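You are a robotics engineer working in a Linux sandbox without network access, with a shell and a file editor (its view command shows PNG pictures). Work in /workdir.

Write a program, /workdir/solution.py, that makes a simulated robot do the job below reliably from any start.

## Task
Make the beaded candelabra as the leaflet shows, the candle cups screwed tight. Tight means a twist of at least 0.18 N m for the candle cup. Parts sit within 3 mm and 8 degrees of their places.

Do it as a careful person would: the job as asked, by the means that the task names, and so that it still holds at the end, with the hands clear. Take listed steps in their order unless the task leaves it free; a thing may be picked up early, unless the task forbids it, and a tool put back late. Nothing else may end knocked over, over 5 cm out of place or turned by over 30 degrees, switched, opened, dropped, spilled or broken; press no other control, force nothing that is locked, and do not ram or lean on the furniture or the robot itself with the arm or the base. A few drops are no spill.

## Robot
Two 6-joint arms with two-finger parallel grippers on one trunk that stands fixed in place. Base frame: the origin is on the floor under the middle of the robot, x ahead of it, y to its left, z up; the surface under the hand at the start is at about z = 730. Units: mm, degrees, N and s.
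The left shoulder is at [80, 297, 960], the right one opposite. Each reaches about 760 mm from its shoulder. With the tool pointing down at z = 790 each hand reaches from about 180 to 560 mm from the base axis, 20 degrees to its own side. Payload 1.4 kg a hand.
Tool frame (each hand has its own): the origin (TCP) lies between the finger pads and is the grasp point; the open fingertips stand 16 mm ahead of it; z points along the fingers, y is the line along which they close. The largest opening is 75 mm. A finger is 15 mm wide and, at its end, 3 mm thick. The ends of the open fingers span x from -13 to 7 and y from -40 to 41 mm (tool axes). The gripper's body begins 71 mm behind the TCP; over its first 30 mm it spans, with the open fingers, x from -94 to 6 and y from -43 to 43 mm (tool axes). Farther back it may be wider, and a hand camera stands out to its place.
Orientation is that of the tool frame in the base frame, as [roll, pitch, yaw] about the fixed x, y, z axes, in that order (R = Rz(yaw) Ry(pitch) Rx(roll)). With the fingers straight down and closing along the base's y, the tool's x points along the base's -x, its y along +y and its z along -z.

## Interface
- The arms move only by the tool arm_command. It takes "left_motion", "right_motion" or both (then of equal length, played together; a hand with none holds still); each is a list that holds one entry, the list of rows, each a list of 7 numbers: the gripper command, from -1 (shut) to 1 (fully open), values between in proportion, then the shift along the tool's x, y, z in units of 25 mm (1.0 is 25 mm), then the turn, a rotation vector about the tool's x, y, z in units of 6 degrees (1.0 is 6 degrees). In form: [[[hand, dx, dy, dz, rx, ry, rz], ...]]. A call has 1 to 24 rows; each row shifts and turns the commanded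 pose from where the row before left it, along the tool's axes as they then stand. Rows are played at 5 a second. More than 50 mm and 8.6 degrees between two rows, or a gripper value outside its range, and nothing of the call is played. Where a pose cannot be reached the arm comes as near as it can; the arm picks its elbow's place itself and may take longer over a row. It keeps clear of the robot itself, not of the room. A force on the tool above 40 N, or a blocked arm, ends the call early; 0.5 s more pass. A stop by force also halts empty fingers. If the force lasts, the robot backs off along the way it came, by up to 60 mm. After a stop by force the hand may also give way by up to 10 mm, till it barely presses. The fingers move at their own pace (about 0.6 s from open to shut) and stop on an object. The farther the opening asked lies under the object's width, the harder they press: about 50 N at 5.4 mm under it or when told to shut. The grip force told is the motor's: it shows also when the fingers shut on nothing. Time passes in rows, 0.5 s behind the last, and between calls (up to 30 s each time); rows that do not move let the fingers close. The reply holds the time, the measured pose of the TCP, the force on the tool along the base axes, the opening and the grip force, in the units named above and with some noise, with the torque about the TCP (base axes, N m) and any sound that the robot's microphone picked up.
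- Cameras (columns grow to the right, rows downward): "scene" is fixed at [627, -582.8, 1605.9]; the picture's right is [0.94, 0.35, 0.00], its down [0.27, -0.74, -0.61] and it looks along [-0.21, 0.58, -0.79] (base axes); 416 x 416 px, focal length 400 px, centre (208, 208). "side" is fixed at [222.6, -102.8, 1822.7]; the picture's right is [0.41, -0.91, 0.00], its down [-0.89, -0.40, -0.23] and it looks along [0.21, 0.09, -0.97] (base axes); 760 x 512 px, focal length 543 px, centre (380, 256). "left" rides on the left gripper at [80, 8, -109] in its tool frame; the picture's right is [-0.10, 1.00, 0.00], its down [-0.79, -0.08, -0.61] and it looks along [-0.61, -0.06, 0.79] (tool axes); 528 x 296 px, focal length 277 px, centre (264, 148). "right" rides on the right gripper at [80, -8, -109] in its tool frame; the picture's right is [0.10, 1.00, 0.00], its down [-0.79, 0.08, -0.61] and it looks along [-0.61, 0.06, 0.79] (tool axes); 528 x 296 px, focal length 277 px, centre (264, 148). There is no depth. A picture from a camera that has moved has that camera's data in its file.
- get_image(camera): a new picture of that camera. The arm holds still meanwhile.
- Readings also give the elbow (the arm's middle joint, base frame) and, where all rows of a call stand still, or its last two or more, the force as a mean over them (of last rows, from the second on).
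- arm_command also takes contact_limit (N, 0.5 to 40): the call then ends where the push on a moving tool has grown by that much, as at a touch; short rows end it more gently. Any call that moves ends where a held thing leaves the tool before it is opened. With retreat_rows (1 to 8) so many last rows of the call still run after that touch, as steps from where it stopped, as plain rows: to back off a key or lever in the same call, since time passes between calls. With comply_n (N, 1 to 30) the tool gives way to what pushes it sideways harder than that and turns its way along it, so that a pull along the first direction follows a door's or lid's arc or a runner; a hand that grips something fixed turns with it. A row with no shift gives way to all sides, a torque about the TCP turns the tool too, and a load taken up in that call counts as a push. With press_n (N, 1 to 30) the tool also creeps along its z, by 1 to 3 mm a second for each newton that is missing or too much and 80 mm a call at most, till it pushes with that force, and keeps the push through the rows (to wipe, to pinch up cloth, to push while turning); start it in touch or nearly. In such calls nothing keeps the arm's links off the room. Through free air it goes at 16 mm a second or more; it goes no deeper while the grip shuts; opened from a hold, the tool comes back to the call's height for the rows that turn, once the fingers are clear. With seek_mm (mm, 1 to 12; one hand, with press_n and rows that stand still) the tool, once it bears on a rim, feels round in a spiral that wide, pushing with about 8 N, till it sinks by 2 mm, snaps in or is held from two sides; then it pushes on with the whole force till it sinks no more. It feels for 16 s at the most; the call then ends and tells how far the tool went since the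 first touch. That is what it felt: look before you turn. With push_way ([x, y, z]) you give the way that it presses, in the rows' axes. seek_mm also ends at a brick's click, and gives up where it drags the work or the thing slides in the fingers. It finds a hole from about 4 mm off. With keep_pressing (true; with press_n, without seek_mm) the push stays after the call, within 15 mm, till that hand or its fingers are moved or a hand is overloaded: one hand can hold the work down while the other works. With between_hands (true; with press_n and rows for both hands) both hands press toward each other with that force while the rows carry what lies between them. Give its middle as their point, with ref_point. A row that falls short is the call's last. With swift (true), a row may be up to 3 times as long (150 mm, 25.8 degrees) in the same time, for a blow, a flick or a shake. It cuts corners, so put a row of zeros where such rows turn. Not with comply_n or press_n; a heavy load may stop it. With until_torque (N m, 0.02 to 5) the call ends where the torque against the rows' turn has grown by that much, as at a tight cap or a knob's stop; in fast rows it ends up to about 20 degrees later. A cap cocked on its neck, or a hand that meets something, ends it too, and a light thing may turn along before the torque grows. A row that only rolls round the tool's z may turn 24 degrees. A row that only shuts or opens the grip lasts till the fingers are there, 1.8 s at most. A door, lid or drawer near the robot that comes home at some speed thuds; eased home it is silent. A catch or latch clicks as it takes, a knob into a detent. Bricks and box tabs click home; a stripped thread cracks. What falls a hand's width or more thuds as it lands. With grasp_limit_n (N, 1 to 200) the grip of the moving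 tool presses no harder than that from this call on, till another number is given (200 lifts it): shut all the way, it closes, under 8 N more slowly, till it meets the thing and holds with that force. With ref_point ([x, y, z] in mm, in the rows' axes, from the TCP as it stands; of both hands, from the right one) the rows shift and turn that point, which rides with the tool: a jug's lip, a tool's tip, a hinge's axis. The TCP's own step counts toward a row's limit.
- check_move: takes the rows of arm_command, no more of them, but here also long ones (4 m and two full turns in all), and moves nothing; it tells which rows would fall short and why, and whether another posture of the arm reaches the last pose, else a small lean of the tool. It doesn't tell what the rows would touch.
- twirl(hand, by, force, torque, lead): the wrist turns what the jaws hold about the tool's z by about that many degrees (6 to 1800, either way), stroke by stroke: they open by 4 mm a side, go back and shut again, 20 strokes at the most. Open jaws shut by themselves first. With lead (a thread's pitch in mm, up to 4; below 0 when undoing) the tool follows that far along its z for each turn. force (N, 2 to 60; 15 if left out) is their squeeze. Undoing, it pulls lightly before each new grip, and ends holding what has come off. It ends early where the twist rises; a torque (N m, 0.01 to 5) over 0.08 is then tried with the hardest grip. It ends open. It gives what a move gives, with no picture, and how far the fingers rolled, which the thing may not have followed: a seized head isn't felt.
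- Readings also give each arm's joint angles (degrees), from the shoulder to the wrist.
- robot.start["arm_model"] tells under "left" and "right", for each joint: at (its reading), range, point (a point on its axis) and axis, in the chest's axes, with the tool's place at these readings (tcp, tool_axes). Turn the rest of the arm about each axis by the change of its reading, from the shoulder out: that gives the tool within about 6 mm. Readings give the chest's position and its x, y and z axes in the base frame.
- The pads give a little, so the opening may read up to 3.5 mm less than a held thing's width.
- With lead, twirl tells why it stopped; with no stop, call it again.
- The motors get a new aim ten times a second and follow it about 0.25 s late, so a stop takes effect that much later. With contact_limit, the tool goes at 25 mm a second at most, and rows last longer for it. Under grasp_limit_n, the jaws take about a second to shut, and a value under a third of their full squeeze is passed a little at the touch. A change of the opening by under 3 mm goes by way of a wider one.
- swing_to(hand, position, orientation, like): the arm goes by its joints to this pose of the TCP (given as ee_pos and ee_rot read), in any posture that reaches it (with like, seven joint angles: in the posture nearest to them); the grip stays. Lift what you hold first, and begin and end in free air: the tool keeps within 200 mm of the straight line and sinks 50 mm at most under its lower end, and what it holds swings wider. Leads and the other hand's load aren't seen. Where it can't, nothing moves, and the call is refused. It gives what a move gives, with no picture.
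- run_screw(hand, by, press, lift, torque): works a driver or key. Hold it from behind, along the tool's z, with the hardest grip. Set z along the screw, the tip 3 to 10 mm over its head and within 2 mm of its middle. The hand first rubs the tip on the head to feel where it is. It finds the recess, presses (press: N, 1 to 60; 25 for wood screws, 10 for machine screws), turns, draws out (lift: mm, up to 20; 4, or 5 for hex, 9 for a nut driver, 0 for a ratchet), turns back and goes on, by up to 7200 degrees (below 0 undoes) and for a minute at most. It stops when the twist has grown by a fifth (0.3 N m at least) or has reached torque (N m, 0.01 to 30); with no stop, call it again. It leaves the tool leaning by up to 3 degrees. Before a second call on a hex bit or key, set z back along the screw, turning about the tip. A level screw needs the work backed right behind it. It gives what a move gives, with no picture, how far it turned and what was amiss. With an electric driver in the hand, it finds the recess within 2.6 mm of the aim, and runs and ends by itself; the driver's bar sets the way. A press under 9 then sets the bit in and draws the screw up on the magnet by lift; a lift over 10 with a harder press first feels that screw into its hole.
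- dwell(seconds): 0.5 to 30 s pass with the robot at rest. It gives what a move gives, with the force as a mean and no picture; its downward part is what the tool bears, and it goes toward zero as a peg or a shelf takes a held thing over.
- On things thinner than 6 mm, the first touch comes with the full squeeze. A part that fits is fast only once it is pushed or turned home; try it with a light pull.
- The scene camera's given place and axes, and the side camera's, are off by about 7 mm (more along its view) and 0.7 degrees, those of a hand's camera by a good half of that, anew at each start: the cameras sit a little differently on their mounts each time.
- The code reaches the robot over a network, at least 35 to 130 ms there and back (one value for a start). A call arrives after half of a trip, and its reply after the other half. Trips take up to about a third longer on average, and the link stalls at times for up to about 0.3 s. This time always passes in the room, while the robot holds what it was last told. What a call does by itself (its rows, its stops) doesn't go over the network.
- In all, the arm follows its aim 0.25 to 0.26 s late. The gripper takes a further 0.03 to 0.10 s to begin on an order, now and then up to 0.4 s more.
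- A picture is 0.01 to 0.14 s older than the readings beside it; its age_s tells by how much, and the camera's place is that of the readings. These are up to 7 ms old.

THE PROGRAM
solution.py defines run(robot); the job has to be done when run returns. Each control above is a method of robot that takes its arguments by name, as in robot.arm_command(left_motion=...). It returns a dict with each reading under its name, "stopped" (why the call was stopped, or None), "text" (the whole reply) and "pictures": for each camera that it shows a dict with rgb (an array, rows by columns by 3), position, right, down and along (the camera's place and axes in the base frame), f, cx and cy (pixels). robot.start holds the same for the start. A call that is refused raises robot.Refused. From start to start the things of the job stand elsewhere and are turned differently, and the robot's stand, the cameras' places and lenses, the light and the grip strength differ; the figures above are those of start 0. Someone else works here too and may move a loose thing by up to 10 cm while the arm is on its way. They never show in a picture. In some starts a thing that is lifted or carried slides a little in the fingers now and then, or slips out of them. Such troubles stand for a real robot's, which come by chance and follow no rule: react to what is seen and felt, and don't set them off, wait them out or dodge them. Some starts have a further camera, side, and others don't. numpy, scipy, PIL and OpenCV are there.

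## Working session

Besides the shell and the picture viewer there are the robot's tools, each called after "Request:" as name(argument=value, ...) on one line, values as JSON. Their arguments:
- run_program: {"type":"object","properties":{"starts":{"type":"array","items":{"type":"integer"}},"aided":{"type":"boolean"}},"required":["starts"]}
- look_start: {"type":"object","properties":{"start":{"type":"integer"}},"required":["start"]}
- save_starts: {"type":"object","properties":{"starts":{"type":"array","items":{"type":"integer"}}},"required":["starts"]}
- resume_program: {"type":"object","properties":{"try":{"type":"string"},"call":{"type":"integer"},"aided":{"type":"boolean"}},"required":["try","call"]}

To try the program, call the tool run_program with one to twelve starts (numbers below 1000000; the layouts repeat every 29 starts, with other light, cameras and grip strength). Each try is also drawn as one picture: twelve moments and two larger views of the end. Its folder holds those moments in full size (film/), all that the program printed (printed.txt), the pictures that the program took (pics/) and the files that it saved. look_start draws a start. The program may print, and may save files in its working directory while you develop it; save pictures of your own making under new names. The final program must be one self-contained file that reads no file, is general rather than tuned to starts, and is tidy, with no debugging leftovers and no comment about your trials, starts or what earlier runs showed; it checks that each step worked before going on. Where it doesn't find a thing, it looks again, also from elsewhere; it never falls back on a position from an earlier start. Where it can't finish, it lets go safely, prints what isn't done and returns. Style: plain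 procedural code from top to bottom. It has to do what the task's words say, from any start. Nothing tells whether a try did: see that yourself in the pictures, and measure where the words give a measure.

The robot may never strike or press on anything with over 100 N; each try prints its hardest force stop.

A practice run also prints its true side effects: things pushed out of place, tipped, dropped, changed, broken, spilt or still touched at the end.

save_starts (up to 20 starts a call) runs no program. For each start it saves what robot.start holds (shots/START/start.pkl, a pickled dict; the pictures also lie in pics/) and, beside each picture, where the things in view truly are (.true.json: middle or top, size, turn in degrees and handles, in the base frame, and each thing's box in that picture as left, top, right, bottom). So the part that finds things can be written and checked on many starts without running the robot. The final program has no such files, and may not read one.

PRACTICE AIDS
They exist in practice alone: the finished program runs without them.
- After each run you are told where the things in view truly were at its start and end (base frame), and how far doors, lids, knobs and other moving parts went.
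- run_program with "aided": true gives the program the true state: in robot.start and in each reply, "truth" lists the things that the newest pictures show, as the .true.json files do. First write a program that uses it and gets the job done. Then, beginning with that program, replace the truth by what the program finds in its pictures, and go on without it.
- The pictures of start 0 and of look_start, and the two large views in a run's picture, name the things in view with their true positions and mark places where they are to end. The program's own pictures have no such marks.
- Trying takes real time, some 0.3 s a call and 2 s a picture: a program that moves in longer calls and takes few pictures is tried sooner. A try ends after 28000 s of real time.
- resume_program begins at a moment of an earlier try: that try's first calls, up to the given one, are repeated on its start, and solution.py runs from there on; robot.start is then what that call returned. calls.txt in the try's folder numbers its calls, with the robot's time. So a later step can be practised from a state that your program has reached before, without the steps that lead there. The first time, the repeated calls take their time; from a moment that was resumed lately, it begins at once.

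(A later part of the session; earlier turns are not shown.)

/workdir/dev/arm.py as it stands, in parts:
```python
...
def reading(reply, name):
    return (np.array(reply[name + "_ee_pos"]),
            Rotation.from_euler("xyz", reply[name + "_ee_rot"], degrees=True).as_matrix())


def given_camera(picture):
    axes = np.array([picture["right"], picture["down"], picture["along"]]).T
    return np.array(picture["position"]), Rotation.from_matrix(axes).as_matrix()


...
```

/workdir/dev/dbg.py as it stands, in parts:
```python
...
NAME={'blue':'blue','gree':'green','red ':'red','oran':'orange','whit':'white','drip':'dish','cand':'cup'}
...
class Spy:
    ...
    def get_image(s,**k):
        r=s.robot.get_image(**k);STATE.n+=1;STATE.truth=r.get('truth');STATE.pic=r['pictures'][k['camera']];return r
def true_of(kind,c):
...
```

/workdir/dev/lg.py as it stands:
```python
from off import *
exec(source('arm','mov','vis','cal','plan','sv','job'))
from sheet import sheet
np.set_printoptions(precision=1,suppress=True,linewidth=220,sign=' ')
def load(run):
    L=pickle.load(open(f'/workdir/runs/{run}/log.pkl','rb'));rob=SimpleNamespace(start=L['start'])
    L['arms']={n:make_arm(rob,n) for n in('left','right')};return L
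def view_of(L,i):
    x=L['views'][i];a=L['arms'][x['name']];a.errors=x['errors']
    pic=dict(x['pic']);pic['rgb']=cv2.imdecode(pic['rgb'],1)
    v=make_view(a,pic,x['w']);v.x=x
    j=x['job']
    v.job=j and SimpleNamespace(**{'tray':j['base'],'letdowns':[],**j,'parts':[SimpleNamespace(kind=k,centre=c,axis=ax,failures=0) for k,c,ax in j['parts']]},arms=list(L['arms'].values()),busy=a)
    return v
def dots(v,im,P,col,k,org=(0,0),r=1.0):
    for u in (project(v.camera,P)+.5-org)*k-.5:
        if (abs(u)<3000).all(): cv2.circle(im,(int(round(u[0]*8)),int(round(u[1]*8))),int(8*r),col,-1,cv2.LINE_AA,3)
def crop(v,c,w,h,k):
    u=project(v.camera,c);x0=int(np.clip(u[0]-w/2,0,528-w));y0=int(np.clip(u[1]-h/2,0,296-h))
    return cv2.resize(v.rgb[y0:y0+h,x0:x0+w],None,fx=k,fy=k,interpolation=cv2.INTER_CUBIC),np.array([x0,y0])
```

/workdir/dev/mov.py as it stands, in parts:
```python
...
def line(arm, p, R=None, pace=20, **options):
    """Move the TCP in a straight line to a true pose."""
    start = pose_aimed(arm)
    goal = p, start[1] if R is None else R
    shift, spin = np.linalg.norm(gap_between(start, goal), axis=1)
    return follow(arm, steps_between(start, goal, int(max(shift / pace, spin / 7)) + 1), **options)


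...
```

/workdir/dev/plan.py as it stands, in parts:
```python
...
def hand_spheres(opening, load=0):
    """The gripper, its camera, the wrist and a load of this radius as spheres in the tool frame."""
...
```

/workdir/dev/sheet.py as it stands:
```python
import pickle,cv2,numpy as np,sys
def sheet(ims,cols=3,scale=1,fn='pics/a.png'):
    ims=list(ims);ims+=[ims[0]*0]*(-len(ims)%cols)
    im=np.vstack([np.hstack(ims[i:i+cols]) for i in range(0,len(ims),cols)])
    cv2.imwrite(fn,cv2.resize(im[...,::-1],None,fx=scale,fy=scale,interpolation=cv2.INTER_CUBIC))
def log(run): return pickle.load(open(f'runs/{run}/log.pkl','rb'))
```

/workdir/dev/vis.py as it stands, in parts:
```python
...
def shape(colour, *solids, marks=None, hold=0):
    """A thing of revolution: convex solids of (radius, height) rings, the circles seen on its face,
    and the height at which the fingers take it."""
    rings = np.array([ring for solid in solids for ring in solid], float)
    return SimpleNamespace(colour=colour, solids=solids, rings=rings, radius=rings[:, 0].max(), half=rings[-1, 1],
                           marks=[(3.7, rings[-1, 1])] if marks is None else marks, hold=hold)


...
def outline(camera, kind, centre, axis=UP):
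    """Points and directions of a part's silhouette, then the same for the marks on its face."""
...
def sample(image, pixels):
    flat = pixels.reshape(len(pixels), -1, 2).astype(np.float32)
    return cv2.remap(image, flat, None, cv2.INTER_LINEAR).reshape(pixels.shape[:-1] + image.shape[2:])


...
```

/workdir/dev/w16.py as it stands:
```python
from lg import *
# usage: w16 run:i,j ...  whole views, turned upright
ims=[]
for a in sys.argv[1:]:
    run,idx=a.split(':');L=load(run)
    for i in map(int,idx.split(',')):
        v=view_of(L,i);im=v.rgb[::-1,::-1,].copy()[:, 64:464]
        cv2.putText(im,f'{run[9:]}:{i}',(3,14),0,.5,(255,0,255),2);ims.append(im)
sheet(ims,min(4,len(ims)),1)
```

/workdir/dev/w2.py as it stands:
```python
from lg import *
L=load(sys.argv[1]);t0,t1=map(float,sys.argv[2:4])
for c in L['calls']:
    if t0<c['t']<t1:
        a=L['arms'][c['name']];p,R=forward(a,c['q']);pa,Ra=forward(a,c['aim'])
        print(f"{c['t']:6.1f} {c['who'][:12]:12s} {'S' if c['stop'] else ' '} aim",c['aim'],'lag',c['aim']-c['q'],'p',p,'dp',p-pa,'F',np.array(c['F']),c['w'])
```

```bash
cd /workdir && python3 dev/w2.py 014_start50 225 263 | cut -c1-200; echo; python3 dev/w2.py 014_start55 384 396 | cut -c1-200; grep -n -B12 'look v46' runs/014_start50/out.txt | cut -c1-170; python3 dev/w16.py 014_start50:45,46,50,51 014_start55:65,66 014_start43:70 014_start44:45
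```

```text
 225.6 travel<take    aim [-19.8  72.4  40.7  25.7 -19.8  21.3] lag [ 0.   0.5 -0.8  0.2 -0.4 -0.1] p [ 652.    43.4  794.6] dp [-0.6  1.   0.7] F [-7.5  1.1  0.2] 39.3
 228.2 take<fit_par   aim [-20.4  84.9  23.9  29.9 -19.4  20.9] lag [ 0.1 -0.3  0.8 -1.3 -0.  -0.3] p [ 661.    33.   755.4] dp [-2.8  0.3 -1.4] F [ 4.  -1.8 -0.9] 39.3
 228.2 steer<take     aim [-20.4  84.9  23.9  29.9 -19.4  20.9] lag [ 0.1 -0.3  0.8 -1.3 -0.  -0.3] p [ 661.    33.   755.4] dp [-2.8  0.3 -1.4] F [ 4.  -1.8 -0.9] 39.3
 229.2 open_jaws<le   aim [-20.4  84.9  23.9  29.9 -19.4  20.9] lag [ 0.1 -0.5  0.9 -1.1 -0.1 -0.2] p [ 661.4   32.5  754.3] dp [-2.4 -0.2 -2.5] F [ 4.  -1.6 -0.8] 39.3
 230.7 withdraw<let   aim [-19.6  72.   41.3  25.7 -19.9  21.5] lag [ 0.4  0.3  0.4  2.7 -0.2  0.1] p [ 662.4   37.4  807.3] dp [ 9.8 -7.3 11.9] F [-4.5 -0.9 -0.5] 39.3
 232.5 travel<take    aim [-26.8  68.1  50.4  17.5  11.5  -9.2] lag [-0.3 -0.3 -1.5 -1.2 -0.1 -0.4] p [ 636.4   42.5  777.4] dp [ -9.7   8.9 -15.5] F [ 0.5 -0.5 -2.5] 39.3
 234.9 take<fit_par   aim [-26.6  77.8  38.1  20.   11.4  -9.1] lag [ 0.  -2.4  6.2 -4.4 -0.4 -0.4] p [ 663.9   27.7  764.7] dp [ 3.1  0.   3.9] F [-1.5  1.2  2.3] 39.3
 235.6 steer<take     aim [-26.8  77.4  40.9  17.7  11.5  -9.2] lag [ 0.  -1.8  4.7 -3.3 -0.3 -0.5] p [ 660.9   27.2  757. ] dp [ 3.2 -0.5  3.8] F [ 1.  -0.6  0.4] 39.3
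 236.8 shut_jaws<ta   aim [-26.8  77.4  40.9  17.7  11.5  -9.2] lag [-0.  -0.9  2.3 -1.3 -0.2 -0.5] p [ 660.5   27.4  755.7] dp [ 2.8 -0.3  2.5] F [-2.7  2.4  0.3] 0.0
 238.0 open_jaws<le   aim [-26.8  77.4  40.9  17.7  11.5  -9.2] lag [ 0.1 -0.9  2.4 -1.3 -0.5 -0.6] p [ 660.6   26.9  756.2] dp [ 2.9 -0.8  3. ] F [-1.2  1.   0.3] 40.0
 239.2 withdraw<let   aim [-27.1  67.9  50.4  17.8  11.7  -9.4] lag [ 0.2 -0.9  1.8 -0.7 -0.8 -0.3] p [ 647.1   29.6  795.1] dp [ 2.4 -1.4  0.5] F [ 5.  -3.  -1.1] 40.0
 241.0 travel<take    aim [-19.8  72.7  39.7  26.4 -19.8  21.3] lag [ 0.2 -0.5  1.4 -0.9 -0.7 -0.1] p [ 654.8   41.5  797. ] dp [ 1.3 -0.5  1.3] F [-7.   2.4  1.1] 40.0
 243.4 travel<searc   aim [-19.3  49.6  46.2  43.4 -20.1  21.7] lag [ 0.5 -1.   1.8 -1.2 -0.9 -0.1] p [ 607.2   61.2  959.8] dp [ 0.5 -2.5 -1. ] F [-4.   1.  -2.1] 75.0
 245.6 travel<searc   aim [-46.9  34.7  64.1  62.1  18.  -41.8] lag [ 0.1 -0.6  0.9 -0.3 -0.4 -0.4] p [399.9 -27.2 959.7] dp [ 1.8 -0.7 -0.3] F [ 2.6 -2.4 -0.2] 75.0
 247.2 travel<searc   aim [-28.5   5.6 125.4  17.    1.9  -3. ] lag [ 0.7 -0.1  0.6 -0.8 -1.5  0.3] p [ 378.   130.8  881.5] dp [ 0.1 -0.2  1.5] F [ 1.7 -1.5 -0.7] 75.0
 249.2 travel<searc   aim [-25.9  41.5  52.6  65.2   7.7 -19.5] lag [ 0.4 -0.   0.2 -0.5 -0.4 -0.2] p [ 502.3   92.   960.6] dp [-1.8 -0.9  0.6] F [-5.8  2.1 -2.1] 75.0
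 252.8 travel<take    aim [-18.   55.5  40.9  33.7 -23.7  18.7] lag [ 0.3 -0.5  1.5 -1.4 -0.6 -0.1] p [ 649.8   50.4  962.3] dp [-0.7 -1.5  1.8] F [ 5.5 -1.9  0.8] 40.0
 254.4 travel<take    aim [-18.3  71.5  47.4  11.  -23.5  18.4] lag [ 0.3  0.2  0.3 -0.8 -0.4 -0.3] p [ 673.7   38.5  799.7] dp [-1.2 -2.   2.3] F [ 2.  -1.1 -0.1] 40.0
 256.9 take<fit_par   aim [-19.1  81.4  35.9  12.3 -22.8  17.9] lag [ 0.1 -0.1  0.6 -0.7 -0.3 -0.5] p [ 684.7   28.8  761.6] dp [ 0.3 -0.3  1.5] F [-0.5  0.3  1.6] 40.0
 257.7 steer<take     aim [-19.   81.9  36.1  11.6 -22.9  17.9] lag [ 0.  -0.2  1.  -1.3 -0.2 -0.6] p [ 684.2   29.7  756.5] dp [ 0.1  0.3  1.8] F [-0.4 -0.4  0.9] 40.0
 258.7 shut_jaws<ta   aim [-19.   81.9  36.1  11.6 -22.9  17.9] lag [ 0.  -0.3  1.1 -1.1 -0.  -0.6] p [ 684.7   29.3  756.5] dp [ 0.6 -0.1  1.8] F [-1.1  0.4  0.4] 0.0
 259.9 open_jaws<le   aim [-19.   81.9  36.1  11.6 -22.9  17.9] lag [ 0.   0.3 -0.5  0.2 -0.1 -0.6] p [ 683.7   29.7  754.6] dp [-0.4  0.3 -0.1] F [-0.9  0.2  0.6] 40.0
 261.1 withdraw<let   aim [-18.3  71.3  48.4  10.1 -23.4  18.4] lag [ 0.1 -0.5  0.8 -0.7 -0.3 -0.4] p [ 673.6   40.8  791.7] dp [-0.1 -0.1 -2.4] F [-0.7  0.  -2.1] 40.0
 262.0 travel<take    aim [-18.3  71.4  48.   10.5 -23.5  18.4] lag [ 0.1 -0.7  1.6 -1.3 -0.5 -0.4] p [ 675.1   40.2  795.3] dp [ 1.1 -0.4 -0.3] F [-1.4  0.4 -0.8] 40.0

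 384.1 withdraw<let   aim [-16.7  32.7 105.8  -2.    0.7   1.5] lag [-0.  -0.1 -0.2  0.5  0.1 -0.1] p [ 543.4  158.   832.8] dp [ 0.5 -0.1 -0.7] F [ 2.3  0.5 -0.7] 34.6
 385.7 travel<take    aim [-16.6  22.6  91.2  22.7   0.6   1.6] lag [ 0.   0.4 -0.9  0.9  0.1 -0. ] p [ 542.6  159.   954.6] dp [-0.7 -0.  -0.7] F [-1.5  0.7 -1.1] 42.6
 387.7 travel<take    aim [-31.7  69.2  53.    5.9  12.6  -6.7] lag [ 0.   0.6 -0.5 -0.1  0.4 -0.2] p [641.9 -23.9 795.8] dp [-1.2 -0.7  2.9] F [-1.   0.6  0.5] 42.6
 390.3 take<fit_par   aim [-31.5  79.3  40.9   7.9  12.4  -6.6] lag [ 0.1 -0.   0.3  0.2  0.1 -0. ] p [658.  -31.7 759. ] dp [ 0.9 -2.   2.3] F [-1.1  1.5  0.6] 42.6
 391.0 steer<take     aim [-31.4  79.4  42.2   6.5  12.3  -6.5] lag [-0.   0.2  0.   0.3  0.2 -0.1] p [657.7 -29.2 754. ] dp [ 1.5 -1.4  3.7] F [-1.   0.6  1.2] 42.6
 392.0 shut_jaws<ta   aim [-31.4  79.4  42.2   6.5  12.3  -6.5] lag [-0.  -0.2  0.7  0.1  0.1  0.1] p [658.2 -29.5 752.9] dp [ 2.  -1.7  2.6] F [-1.2  1.8  1.1] 0.0
 393.1 open_jaws<le   aim [-31.4  79.4  42.2   6.5  12.3  -6.5] lag [ 0.  -0.3  0.9 -0.3  0.2 -0.1] p [657.8 -29.6 752.9] dp [ 1.6 -1.8  2.6] F [-1.6  0.2  0.4] 42.6
 394.3 withdraw<let   aim [-31.7  69.3  53.2   5.6  12.6  -6.7] lag [-0.  -0.1 -0.6  1.2  0.3 -0.2] p [643.  -23.7 788.8] dp [ 0.2 -0.5 -2.8] F [-0.5  1.2 -0.3] 42.6
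 395.2 travel<take    aim [-31.8  69.4  52.8   5.9  12.6  -6.7] lag [-0.   0.2 -1.   1.3  0.2 -0.1] p [642.7 -24.7 791. ] dp [ 0.1 -0.  -1.5] F [-1.5  0.5 -1.5] 42.6
47- 207.8 #156  held v42 0.93 [  2.9   0.2  13.5] lean [-0.4 -0.2] err [ 2.1  1.5 -1.7] tilt 0
48- 207.8 #156  rod 0.55 [ 0.1 -0.3 -1.8] hl [-0.  -0.3 -1.8]
49- 214.1 #160  FEEL white True [ -0.4   0.5 -12.3] F [3.4, 2.1, -0.4]
50- 218.7 #164  seen v43 0.74 -0.6 err [ 1.   2.2 -1. ] tilt 0
51- 218.7 #164 == FIT white -1 True cpu 14
52- 218.7 #164 PLAN white (0,) left [ 664.8   25.4  745. ] h-48 t47 lift 0 cost 6.9 onto -30
53- 225.6 #167  look v44 0.79 moved [ 1.   1.9 -1.6] axis [ 0.  0.  1.] err [-2.2  3.3 -1.6] tilt 0
54- 230.7 #170  take None
55- 230.7 #170 PLAN white (0,) left [ 665.8   27.3  743.4] h-12 t47 lift 0 cost 11.5 onto -30
56- 232.5 #172  look v45 0.74 moved [-0.1 -2.3  3.3] axis [ 0.  0.  1.] err [-2.3  1.   1.7] tilt 0
57- 239.2 #177  take None
58- 239.2 #177 PLAN white (0,) left [ 665.7   25.   746.7] h-48 t47 lift 0 cost 15.7 onto -30
59: 241.0 #179  look v46 0.53 moved [ 17.3 -12.2  -1.5] axis [ 0.  0.  1.] err [-7.  -8.2  0.2] tilt 0Traceback (most recent call last):
  File "/workdir/dev/w16.py", line 7, in <module>
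    v=view_of(L,i);im=v.rgb[::-1,::-1,].copy()[:, 64:464]
  File "/workdir/dev/lg.py", line 9, in view_of
    x=L['views'][i];a=L['arms'][x['name']];a.errors=x['errors']
      ~~~~~~~~~~^^^
IndexError: list index out of range
```

View /workdir/pics/a.png

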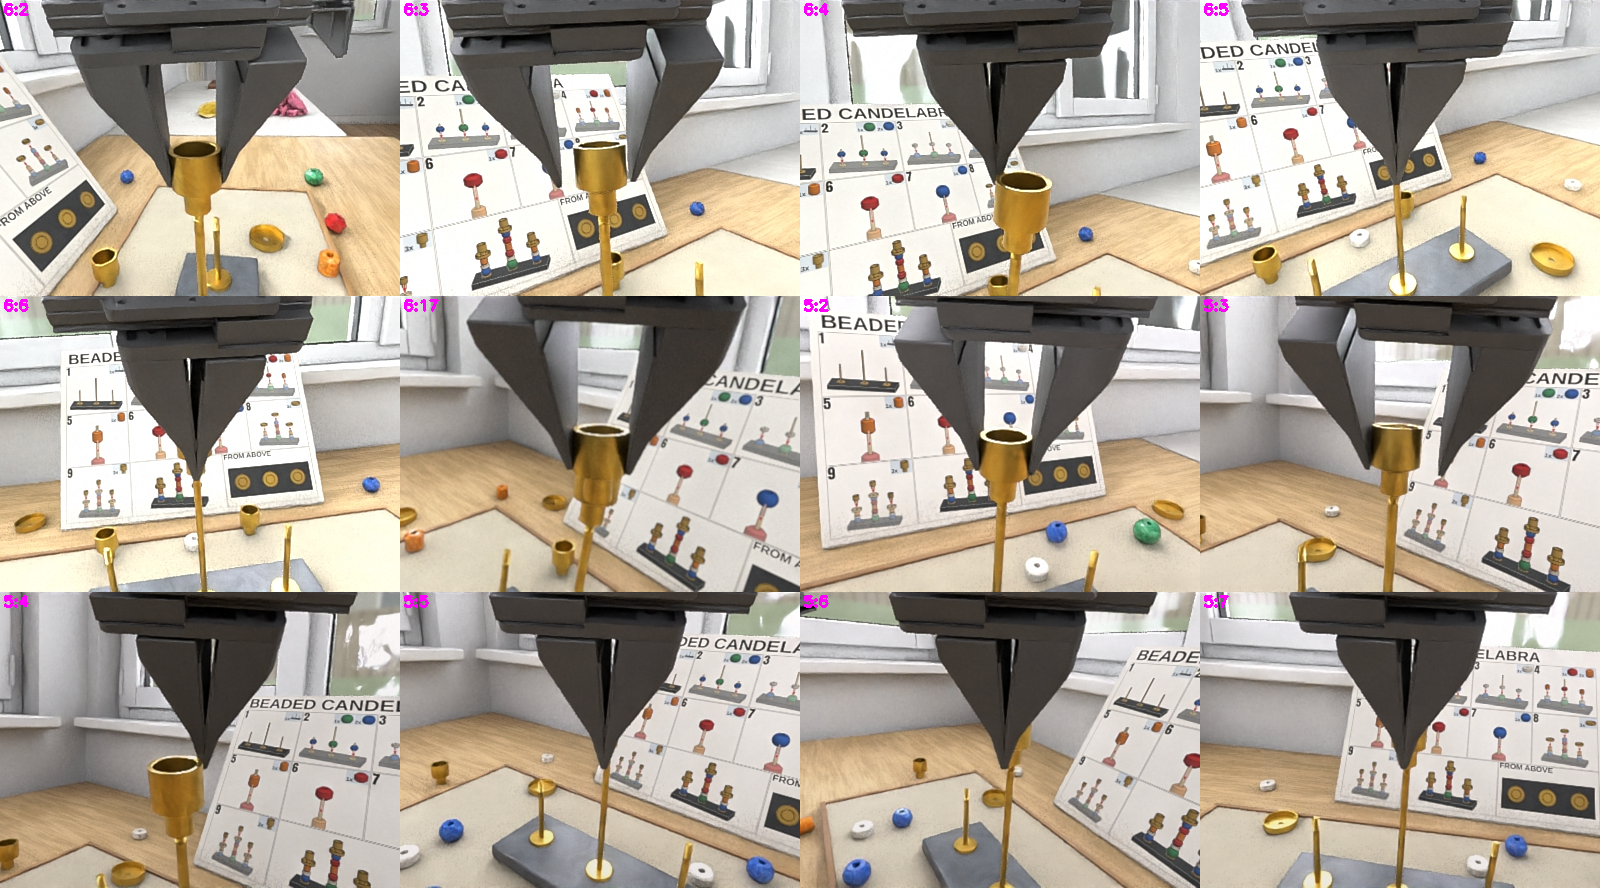

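```bash
cd /workdir && cat > dev/w17.py <<'E'
from lg import *
# usage: w17 run:i,j ...  crop round the hover target with the estimate (magenta) and truth (cyan)
ims=[]
for a in sys.argv[1:]:
    run,idx=a.split(':');L=load(run)
    for i in map(int,idx.split(',')):
        v=view_of(L,i);k=2.5;im=cv2.resize(v.rgb[:160,164:364],None,fx=k,fy=k,interpolation=cv2.INTER_CUBIC)
        for x in v.x['truth'] or []:
            if np.linalg.norm(x['centre']-v.tool[0])<90: dots(v,im,outline(v.camera,NAME[x['name'][:4]],np.array(x['centre'],float))[0][0],(0,255,255),k,(164,0))
        im=im[::-1,::-1].copy();cv2.putText(im,f'{run[9:]}:{i}',(3,14),0,.5,(255,0,255),2);ims.append(im)
sheet(ims,min(3,len(ims)),1)
E
python3 dev/w17.py 014_start50:44,45,46,50,51 014_start55:65; python3 - <<'E'
import pickle,glob,numpy as np
np.set_printoptions(precision=1,suppress=True,linewidth=200)
Q=[]
for f in glob.glob('/workdir/runs/01[1-4]_start*/log.pkl'):
    L=pickle.load(open(f,'rb'))
    if isinstance(L,dict):
        for c in L['calls']:
            if c['q'][2]>150: Q.append((c['q'][2],c['q'],c['who'][:10],(c['stop'] or '')[:12],f[18:26],c.get('goal')))
seen=set()
for q in sorted(Q,key=lambda q:-q[0]):
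    key=(q[4],q[3],round(q[0]))
    if key not in seen and len(seen)<22: seen.add(key);print(*q[1:])
E
```

```text
[ -7.1  -2.3 160.4 -13.1   0.9  -0. ] withdraw<t out of reach start44/ [ -7.2 -15.  159.9   0.1   0.9  -0.1]
[ -9.9  -2.5 158.9 -10.4  -1.4   1.8] travel<tak out of reach start43/ [-12.5  -4.4 162.7 -12.4  -1.1   1.7]
[-13.  -10.4 158.4  -0.2  -1.    1.6] travel<tak out of reach start43/ [-12.5  -4.4 162.7 -12.4  -1.1   1.7]
[-20.   -3.  158.1  -9.6   2.2  -1.4] withdraw<t out of reach start16/ [-20.   -5.3 158.2  -7.9   2.   -1.1]
[-20.1   9.9 157.9 -22.9   2.2  -1.6] steer<take  start16/ [-19.9  10.1 158.1 -23.4   2.   -1.1]
[-13.  -18.  157.6   8.2  -1.    1.6] withdraw<t  start43/ [-13.  -18.  157.4   8.4  -1.    1.6]
[-19.1  -4.8 157.2  -7.    1.7  -1.3] travel<tak  start16/ [-20.   -5.  158.2  -8.1   2.   -1.1]
[-37.3  18.1 156.4 -35.9  40.6 -36.7] travel<tak  start5/l [-37.4  17.8 156.1 -34.8  40.8 -37.1]
[-13.5  -3.4 155.4  -2.7  -1.    1.4] travel<tak out of reach start43/ [-12.5  -4.4 162.7 -12.4  -1.1   1.7]
[-12.    7.2 155.2 -13.7   0.4   3.4] withdraw<t  start6/l [-11.2   5.6 155.2  -8.9   0.5   4.3]
[-13.3 -14.5 155.    8.7  -1.1   1.7] withdraw<t  start43/ [-13.5 -14.3 154.6   9.1  -1.    1.4]
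[ 40.9   9.  155.  -21.2   0.3   1.2] withdraw<t  start40/ [ 40.8   9.3 155.  -21.5   0.4   1.1]
[-34.8  31.8 154.4 -49.   39.3 -34.6] take<fit_p  start5/l [-34.8  31.2 154.2 -48.   39.  -34.6]
[ -7.5   6.3 154.1 -11.1  -0.6   1.6] withdraw<t  start40/ [ -7.4   6.3 154.1 -11.1  -0.6   1.6]
[ 18.4   6.8 153.   -9.2  -2.8  -1.6] travel<tak  start41/ [ 18.8   6.3 152.7  -8.1  -2.9  -1.2]
[ 17.1   6.5 152.8 -10.4   1.4   3.2] withdraw<t  start42/ [ 17.    6.6 153.1 -11.    1.6   2.9]
[ 41.   21.6 152.7 -31.6   0.3   1.3] take<fit_p  start40/ [ 41.   22.  152.6 -32.    0.3   1.2]
[-11.9  21.6 152.7 -25.5   0.7   2.9] steer<take  start6/l [-11.3  20.1 153.5 -21.8   0.5   4.2]
[ 36.9   5.4 152.6 -12.5  -1.5   3.6] withdraw<t  start43/ [ 36.9   5.1 152.5 -12.1  -1.7   3.6]
[ -7.5  20.2 152.4 -23.1  -0.5   1.6] steer<take  start40/ [ -7.4  20.5 152.3 -23.7  -0.6   1.6]
[ 17.6   5.9 152.3  -9.3   1.2   3.6] travel<tak  start42/ [ 17.5   6.  153.  -10.3   1.4   3.3]
[-37.1  22.5 152.  -31.6  -1.4  -0.1] shut_jaws<  start5/l [-36.8  22.7 151.8 -31.7  -1.6   0.2]
```

View /workdir/pics/a.png

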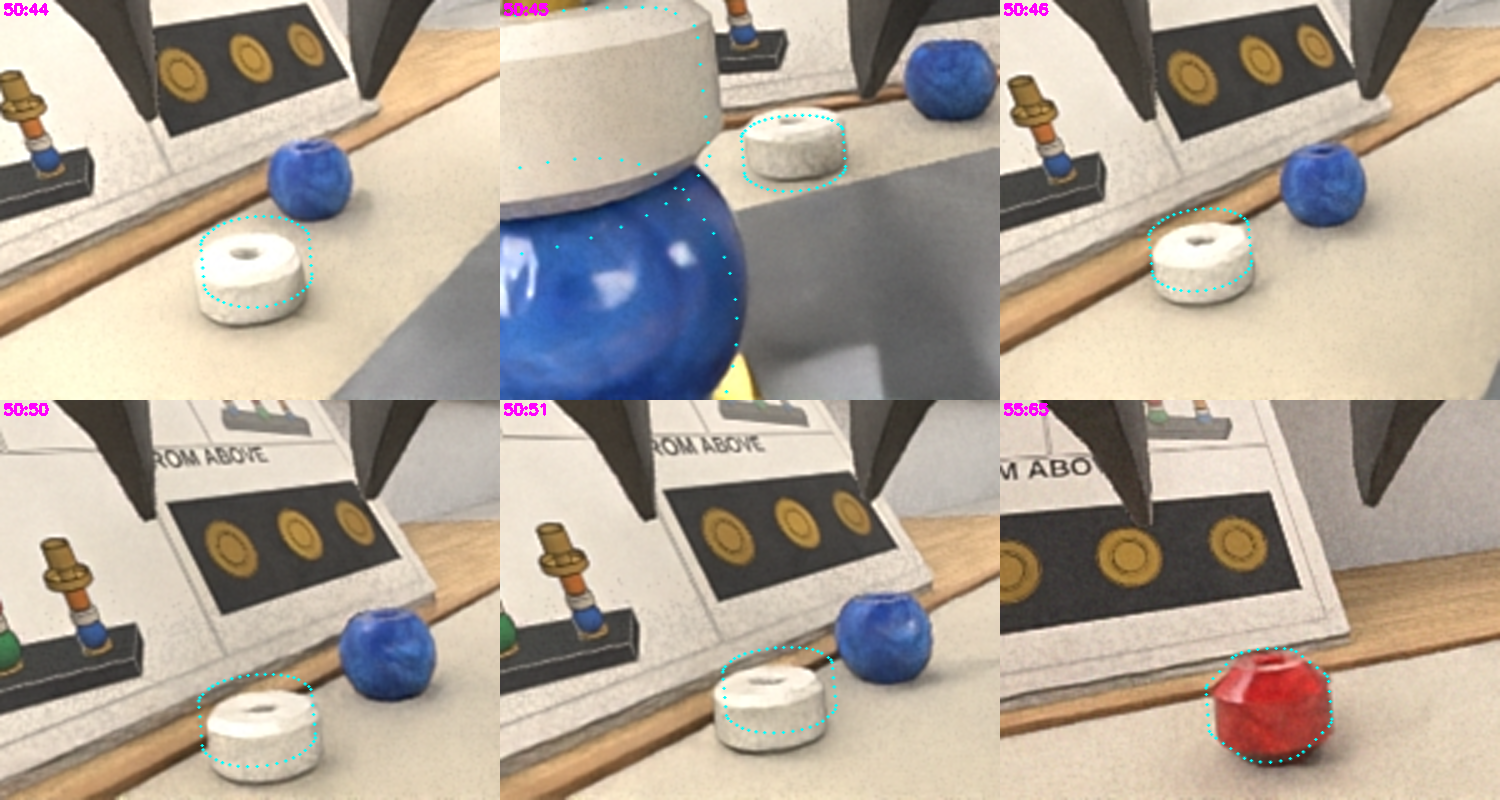

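```bash
cd /workdir && ls runs/014_start50/film runs/014_start50/pics | head -20 | tr '\n' ' '; python3 - <<'E'
import sys;sys.path.insert(0,'dev')
from lg import *
L=load('014_start50')
for i in range(42,54):
    T=L['views'][i]['truth'] or []
    print(i,L['views'][i]['t'],[(x['name'][:6],np.round(x['centre']).tolist()) for x in T if 540<x['centre'][0]<700 and -100<x['centre'][1]<200 and x['name'][0] in 'bow'])
import glob,cv2
F=sorted(glob.glob('runs/014_start50/film/*'))
ims=[cv2.imread(f)[...,::-1] for f in F[-4:]];print(ims[0].shape)
sheet([im.copy() for im in ims],2,1)
E
```

```text
runs/014_start50/film: 00_0s.png 01_22s.png 02_40s.png 03_68s.png 04_90s.png 05_110s.png 06_137s.png 07_163s.png 08_203s.png 09_253s.png 10_296s.png 11_351s.png  runs/014_start50/pics: 000_left.json 000_left.png 000_right.json 000_right.png 000_scene.json 42 207.8 [('blue r', [687.0, -32.0, 749.0]), ('white ', [579.0, -83.0, 852.0]), ('orange', [580.0, 170.0, 751.0]), ('white ', [668.0, 24.0, 745.0]), ('blue r', [579.0, 73.0, 771.0]), ('blue r', [580.0, -83.0, 771.0]), ('white ', [580.0, 73.0, 788.0])]
43 218.7 [('blue r', [687.0, -32.0, 749.0]), ('white ', [580.0, -84.0, 788.0]), ('orange', [580.0, 170.0, 751.0]), ('white ', [668.0, 24.0, 745.0]), ('blue r', [579.0, 73.0, 771.0]), ('blue r', [580.0, -83.0, 771.0]), ('white ', [580.0, 73.0, 788.0])]
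44 225.6 [('blue r', [687.0, -32.0, 749.0]), ('white ', [580.0, -84.0, 788.0]), ('orange', [580.0, 170.0, 751.0]), ('white ', [668.0, 24.0, 745.0]), ('blue r', [579.0, 73.0, 771.0]), ('blue r', [580.0, -83.0, 771.0]), ('white ', [580.0, 73.0, 788.0])]
45 232.5 [('blue r', [687.0, -32.0, 749.0]), ('white ', [578.0, -77.0, 788.0]), ('orange', [580.0, 170.0, 751.0]), ('white ', [668.0, 24.0, 745.0]), ('blue r', [564.0, 78.0, 771.0]), ('blue r', [578.0, -78.0, 771.0]), ('white ', [564.0, 78.0, 788.0])]
46 241.0 [('blue r', [687.0, -32.0, 749.0]), ('white ', [578.0, -77.0, 788.0]), ('orange', [580.0, 170.0, 751.0]), ('white ', [690.0, 21.0, 745.0]), ('blue r', [564.0, 78.0, 771.0]), ('blue r', [578.0, -78.0, 771.0]), ('white ', [564.0, 78.0, 788.0])]
47 245.6 [('blue r', [687.0, -32.0, 749.0]), ('white ', [578.0, -77.0, 788.0]), ('orange', [580.0, 170.0, 751.0]), ('white ', [690.0, 21.0, 745.0]), ('blue r', [564.0, 78.0, 771.0]), ('blue r', [578.0, -78.0, 771.0]), ('white ', [564.0, 78.0, 788.0])]
48 247.2 [('blue r', [687.0, -32.0, 749.0]), ('white ', [578.0, -77.0, 788.0]), ('orange', [580.0, 170.0, 751.0]), ('white ', [690.0, 21.0, 745.0]), ('blue r', [564.0, 78.0, 771.0]), ('blue r', [578.0, -78.0, 771.0]), ('white ', [564.0, 78.0, 788.0])]
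49 249.2 [('blue r', [687.0, -32.0, 749.0]), ('white ', [578.0, -77.0, 788.0]), ('orange', [580.0, 170.0, 751.0]), ('white ', [690.0, 21.0, 745.0]), ('blue r', [564.0, 78.0, 771.0]), ('blue r', [578.0, -78.0, 771.0]), ('white ', [564.0, 78.0, 788.0])]
50 254.4 [('blue r', [687.0, -32.0, 749.0]), ('white ', [578.0, -77.0, 788.0]), ('orange', [580.0, 170.0, 751.0]), ('white ', [690.0, 21.0, 745.0]), ('blue r', [564.0, 78.0, 771.0]), ('blue r', [578.0, -78.0, 771.0]), ('white ', [564.0, 78.0, 788.0])]
51 262.0 [('blue r', [687.0, -32.0, 749.0]), ('white ', [578.0, -77.0, 788.0]), ('orange', [579.0, 171.0, 751.0]), ('white ', [690.0, 16.0, 745.0]), ('blue r', [564.0, 78.0, 771.0]), ('blue r', [578.0, -78.0, 771.0]), ('white ', [564.0, 78.0, 788.0])]
52 269.6 [('blue r', [687.0, -32.0, 749.0]), ('white ', [578.0, -77.0, 788.0]), ('orange', [578.0, 171.0, 751.0]), ('white ', [690.0, 16.0, 745.0]), ('blue r', [564.0, 78.0, 771.0]), ('blue r', [578.0, -78.0, 771.0]), ('white ', [564.0, 78.0, 788.0])]
53 277.4 [('blue r', [687.0, -32.0, 749.0]), ('white ', [578.0, -77.0, 788.0]), ('orange', [577.0, 172.0, 751.0]), ('white ', [692.0, 14.0, 745.0]), ('blue r', [564.0, 78.0, 771.0]), ('blue r', [578.0, -78.0, 771.0]), ('white ', [564.0, 78.0, 788.0])]
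(400, 640, 3)
```

View /workdir/pics/a.png

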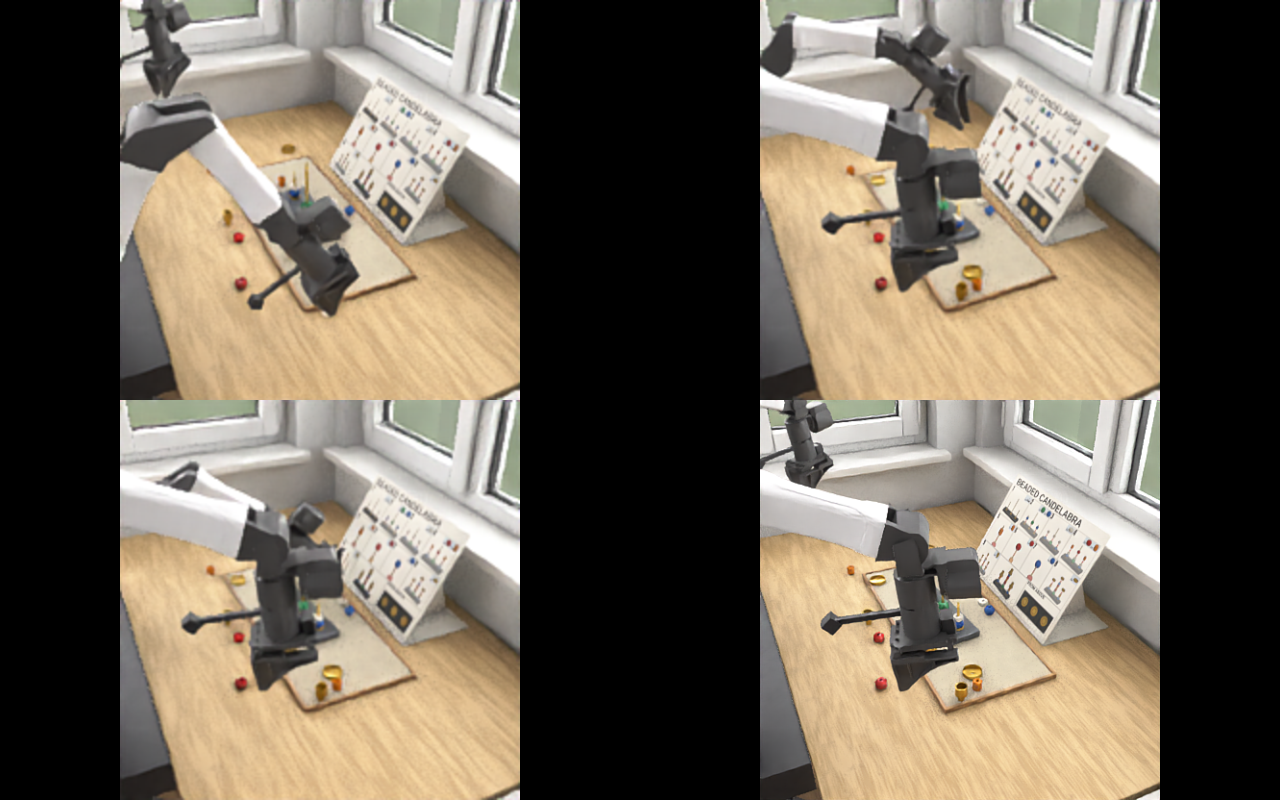

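```bash
cd /workdir && cat > dev/w18.py <<'E'
from lg import *
ims=[]
for s in (0,2,4,7):
    st=common.load(s)[0]
    for cam in ('side','scene'):
        if cam not in st['pictures']: continue
        pic=st['pictures'][cam];C=given_camera(pic)
        for n in ('left','right'):
            p,R=reading(st,n);pr=lambda X:((X-C[0])@C[1])[...,:2]/((X-C[0])@C[1])[...,2:]*pic['f']+[pic['cx']-.5,pic['cy']-.5]
            u=pr(p+R@[30,0,-100]);k=4;x0,y0=(u-[50,50]).astype(int)
            if min(x0,y0)<0 or x0+100>pic['rgb'].shape[1] or y0+100>pic['rgb'].shape[0]: continue
            im=cv2.resize(pic['rgb'][y0:y0+100,x0:x0+100],None,fx=k,fy=k,interpolation=cv2.INTER_CUBIC)
            for x,y,z,r in hand_spheres(75)[:4]:
                X=p+R@[x,y,z];v=(pr(X)-[x0,y0]+.5)*k;cv2.circle(im,tuple(v.astype(int).tolist()),int(r*k*pic['f']/((X-C[0])@C[1])[2]),(255,0,255),1)
            v=(pr(np.array(st['pictures'][n]['position']))-[x0,y0]+.5)*k;cv2.circle(im,tuple(v.astype(int).tolist()),3,(0,255,255),-1)
            cv2.putText(im,f'{s} {cam} {n}',(3,14),0,.5,(255,0,255),2);ims.append(im)
sheet(ims[:8],4,1)
E
python3 dev/w18.py
```

```text
(no output)
```

View /workdir/pics/a.png

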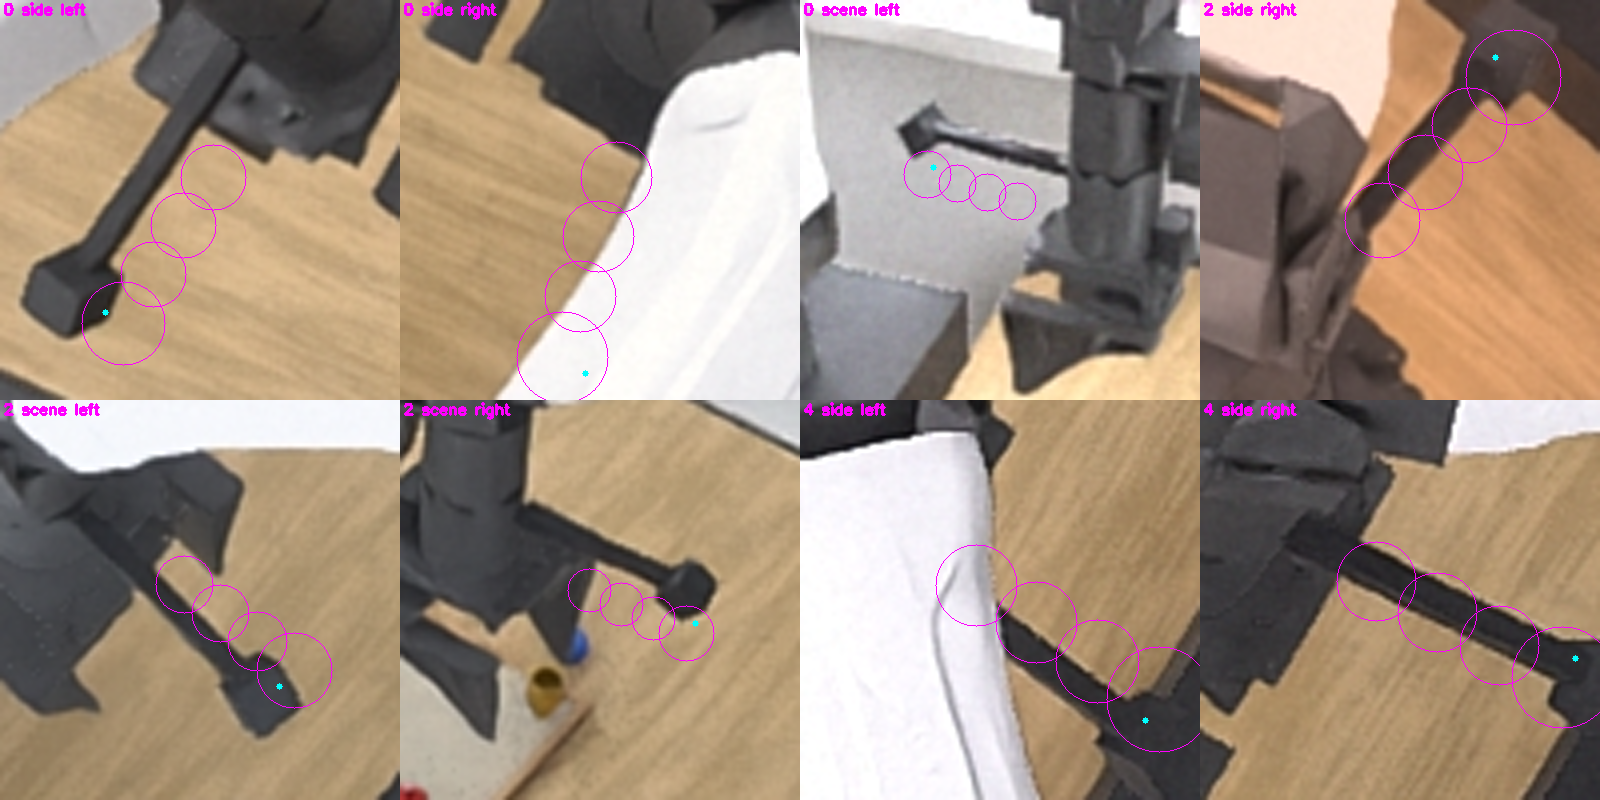

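```bash
cd /workdir && cat > dev/w19.py <<'E'
from lg import *
g=np.mgrid[-130:140:0.5,-260:40:0.5]
acc={k:[] for k in ('xz','xyleft','xyright')}
for s in range(40):
    st=common.load(s)[0]
    for cam in ('side','scene'):
        if cam not in st['pictures']: continue
        pic=st['pictures'][cam];C=given_camera(pic)
        for n in ('left','right'):
            p,R=reading(st,n);pr=lambda X:((X-C[0])@C[1])[...,:2]/((X-C[0])@C[1])[...,2:]*pic['f']+[pic['cx']-.5,pic['cy']-.5]
            d=(C[0]-p-R@[80,0,-120])@R;d/=np.linalg.norm(d);u=pr(p+R@[90,0,-120])
            if not(10<u[0]<pic['rgb'].shape[1]-10 and 10<u[1]<pic['rgb'].shape[0]-10): continue
            grey=pic['rgb'].astype(np.float32).mean(2);dark=np.clip((110-grey)/50,0,1)
            if abs(d[1])>0.55: acc['xz'].append(sample(dark,pr(p+np.stack([g[0],0*g[0]+8*(n=='left')-4,g[1]],-1)@R.T)))
            if abs(d[2])>0.8: acc['xy'+n].append(sample(dark,pr(p+np.stack([g[0],g[1]+110,0*g[0]-122],-1)@R.T)))
ims=[]
for k,v in acc.items():
    im=np.repeat((255*(1-np.mean(v,0).T))[...,None],3,2).astype(np.uint8).copy();print(k,len(v))
    for x in range(-120,140,20): cv2.line(im,((x+130)*2,0),((x+130)*2,600),(255,150,150),1);cv2.putText(im,str(x),((x+130)*2-10,12),0,.35,(255,0,0),1)
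    for z in range(-240,40,20): cv2.line(im,(0,(z+260)*2),(540,(z+260)*2),(255,150,150),1);cv2.putText(im,str(z+110*(k!='xz')),(0,(z+260)*2),0,.35,(255,0,0),1)
    if k=='xz':
        for x,y,z,r in hand_spheres(75): cv2.circle(im,(int((x+130)*2),int((z+260)*2)),int(2*r),(0,160,255),1)
    ims.append(im)
sheet(ims,3,1)
E
python3 dev/w19.py
```

```text
xz 46
xyleft 28
xyright 27
```

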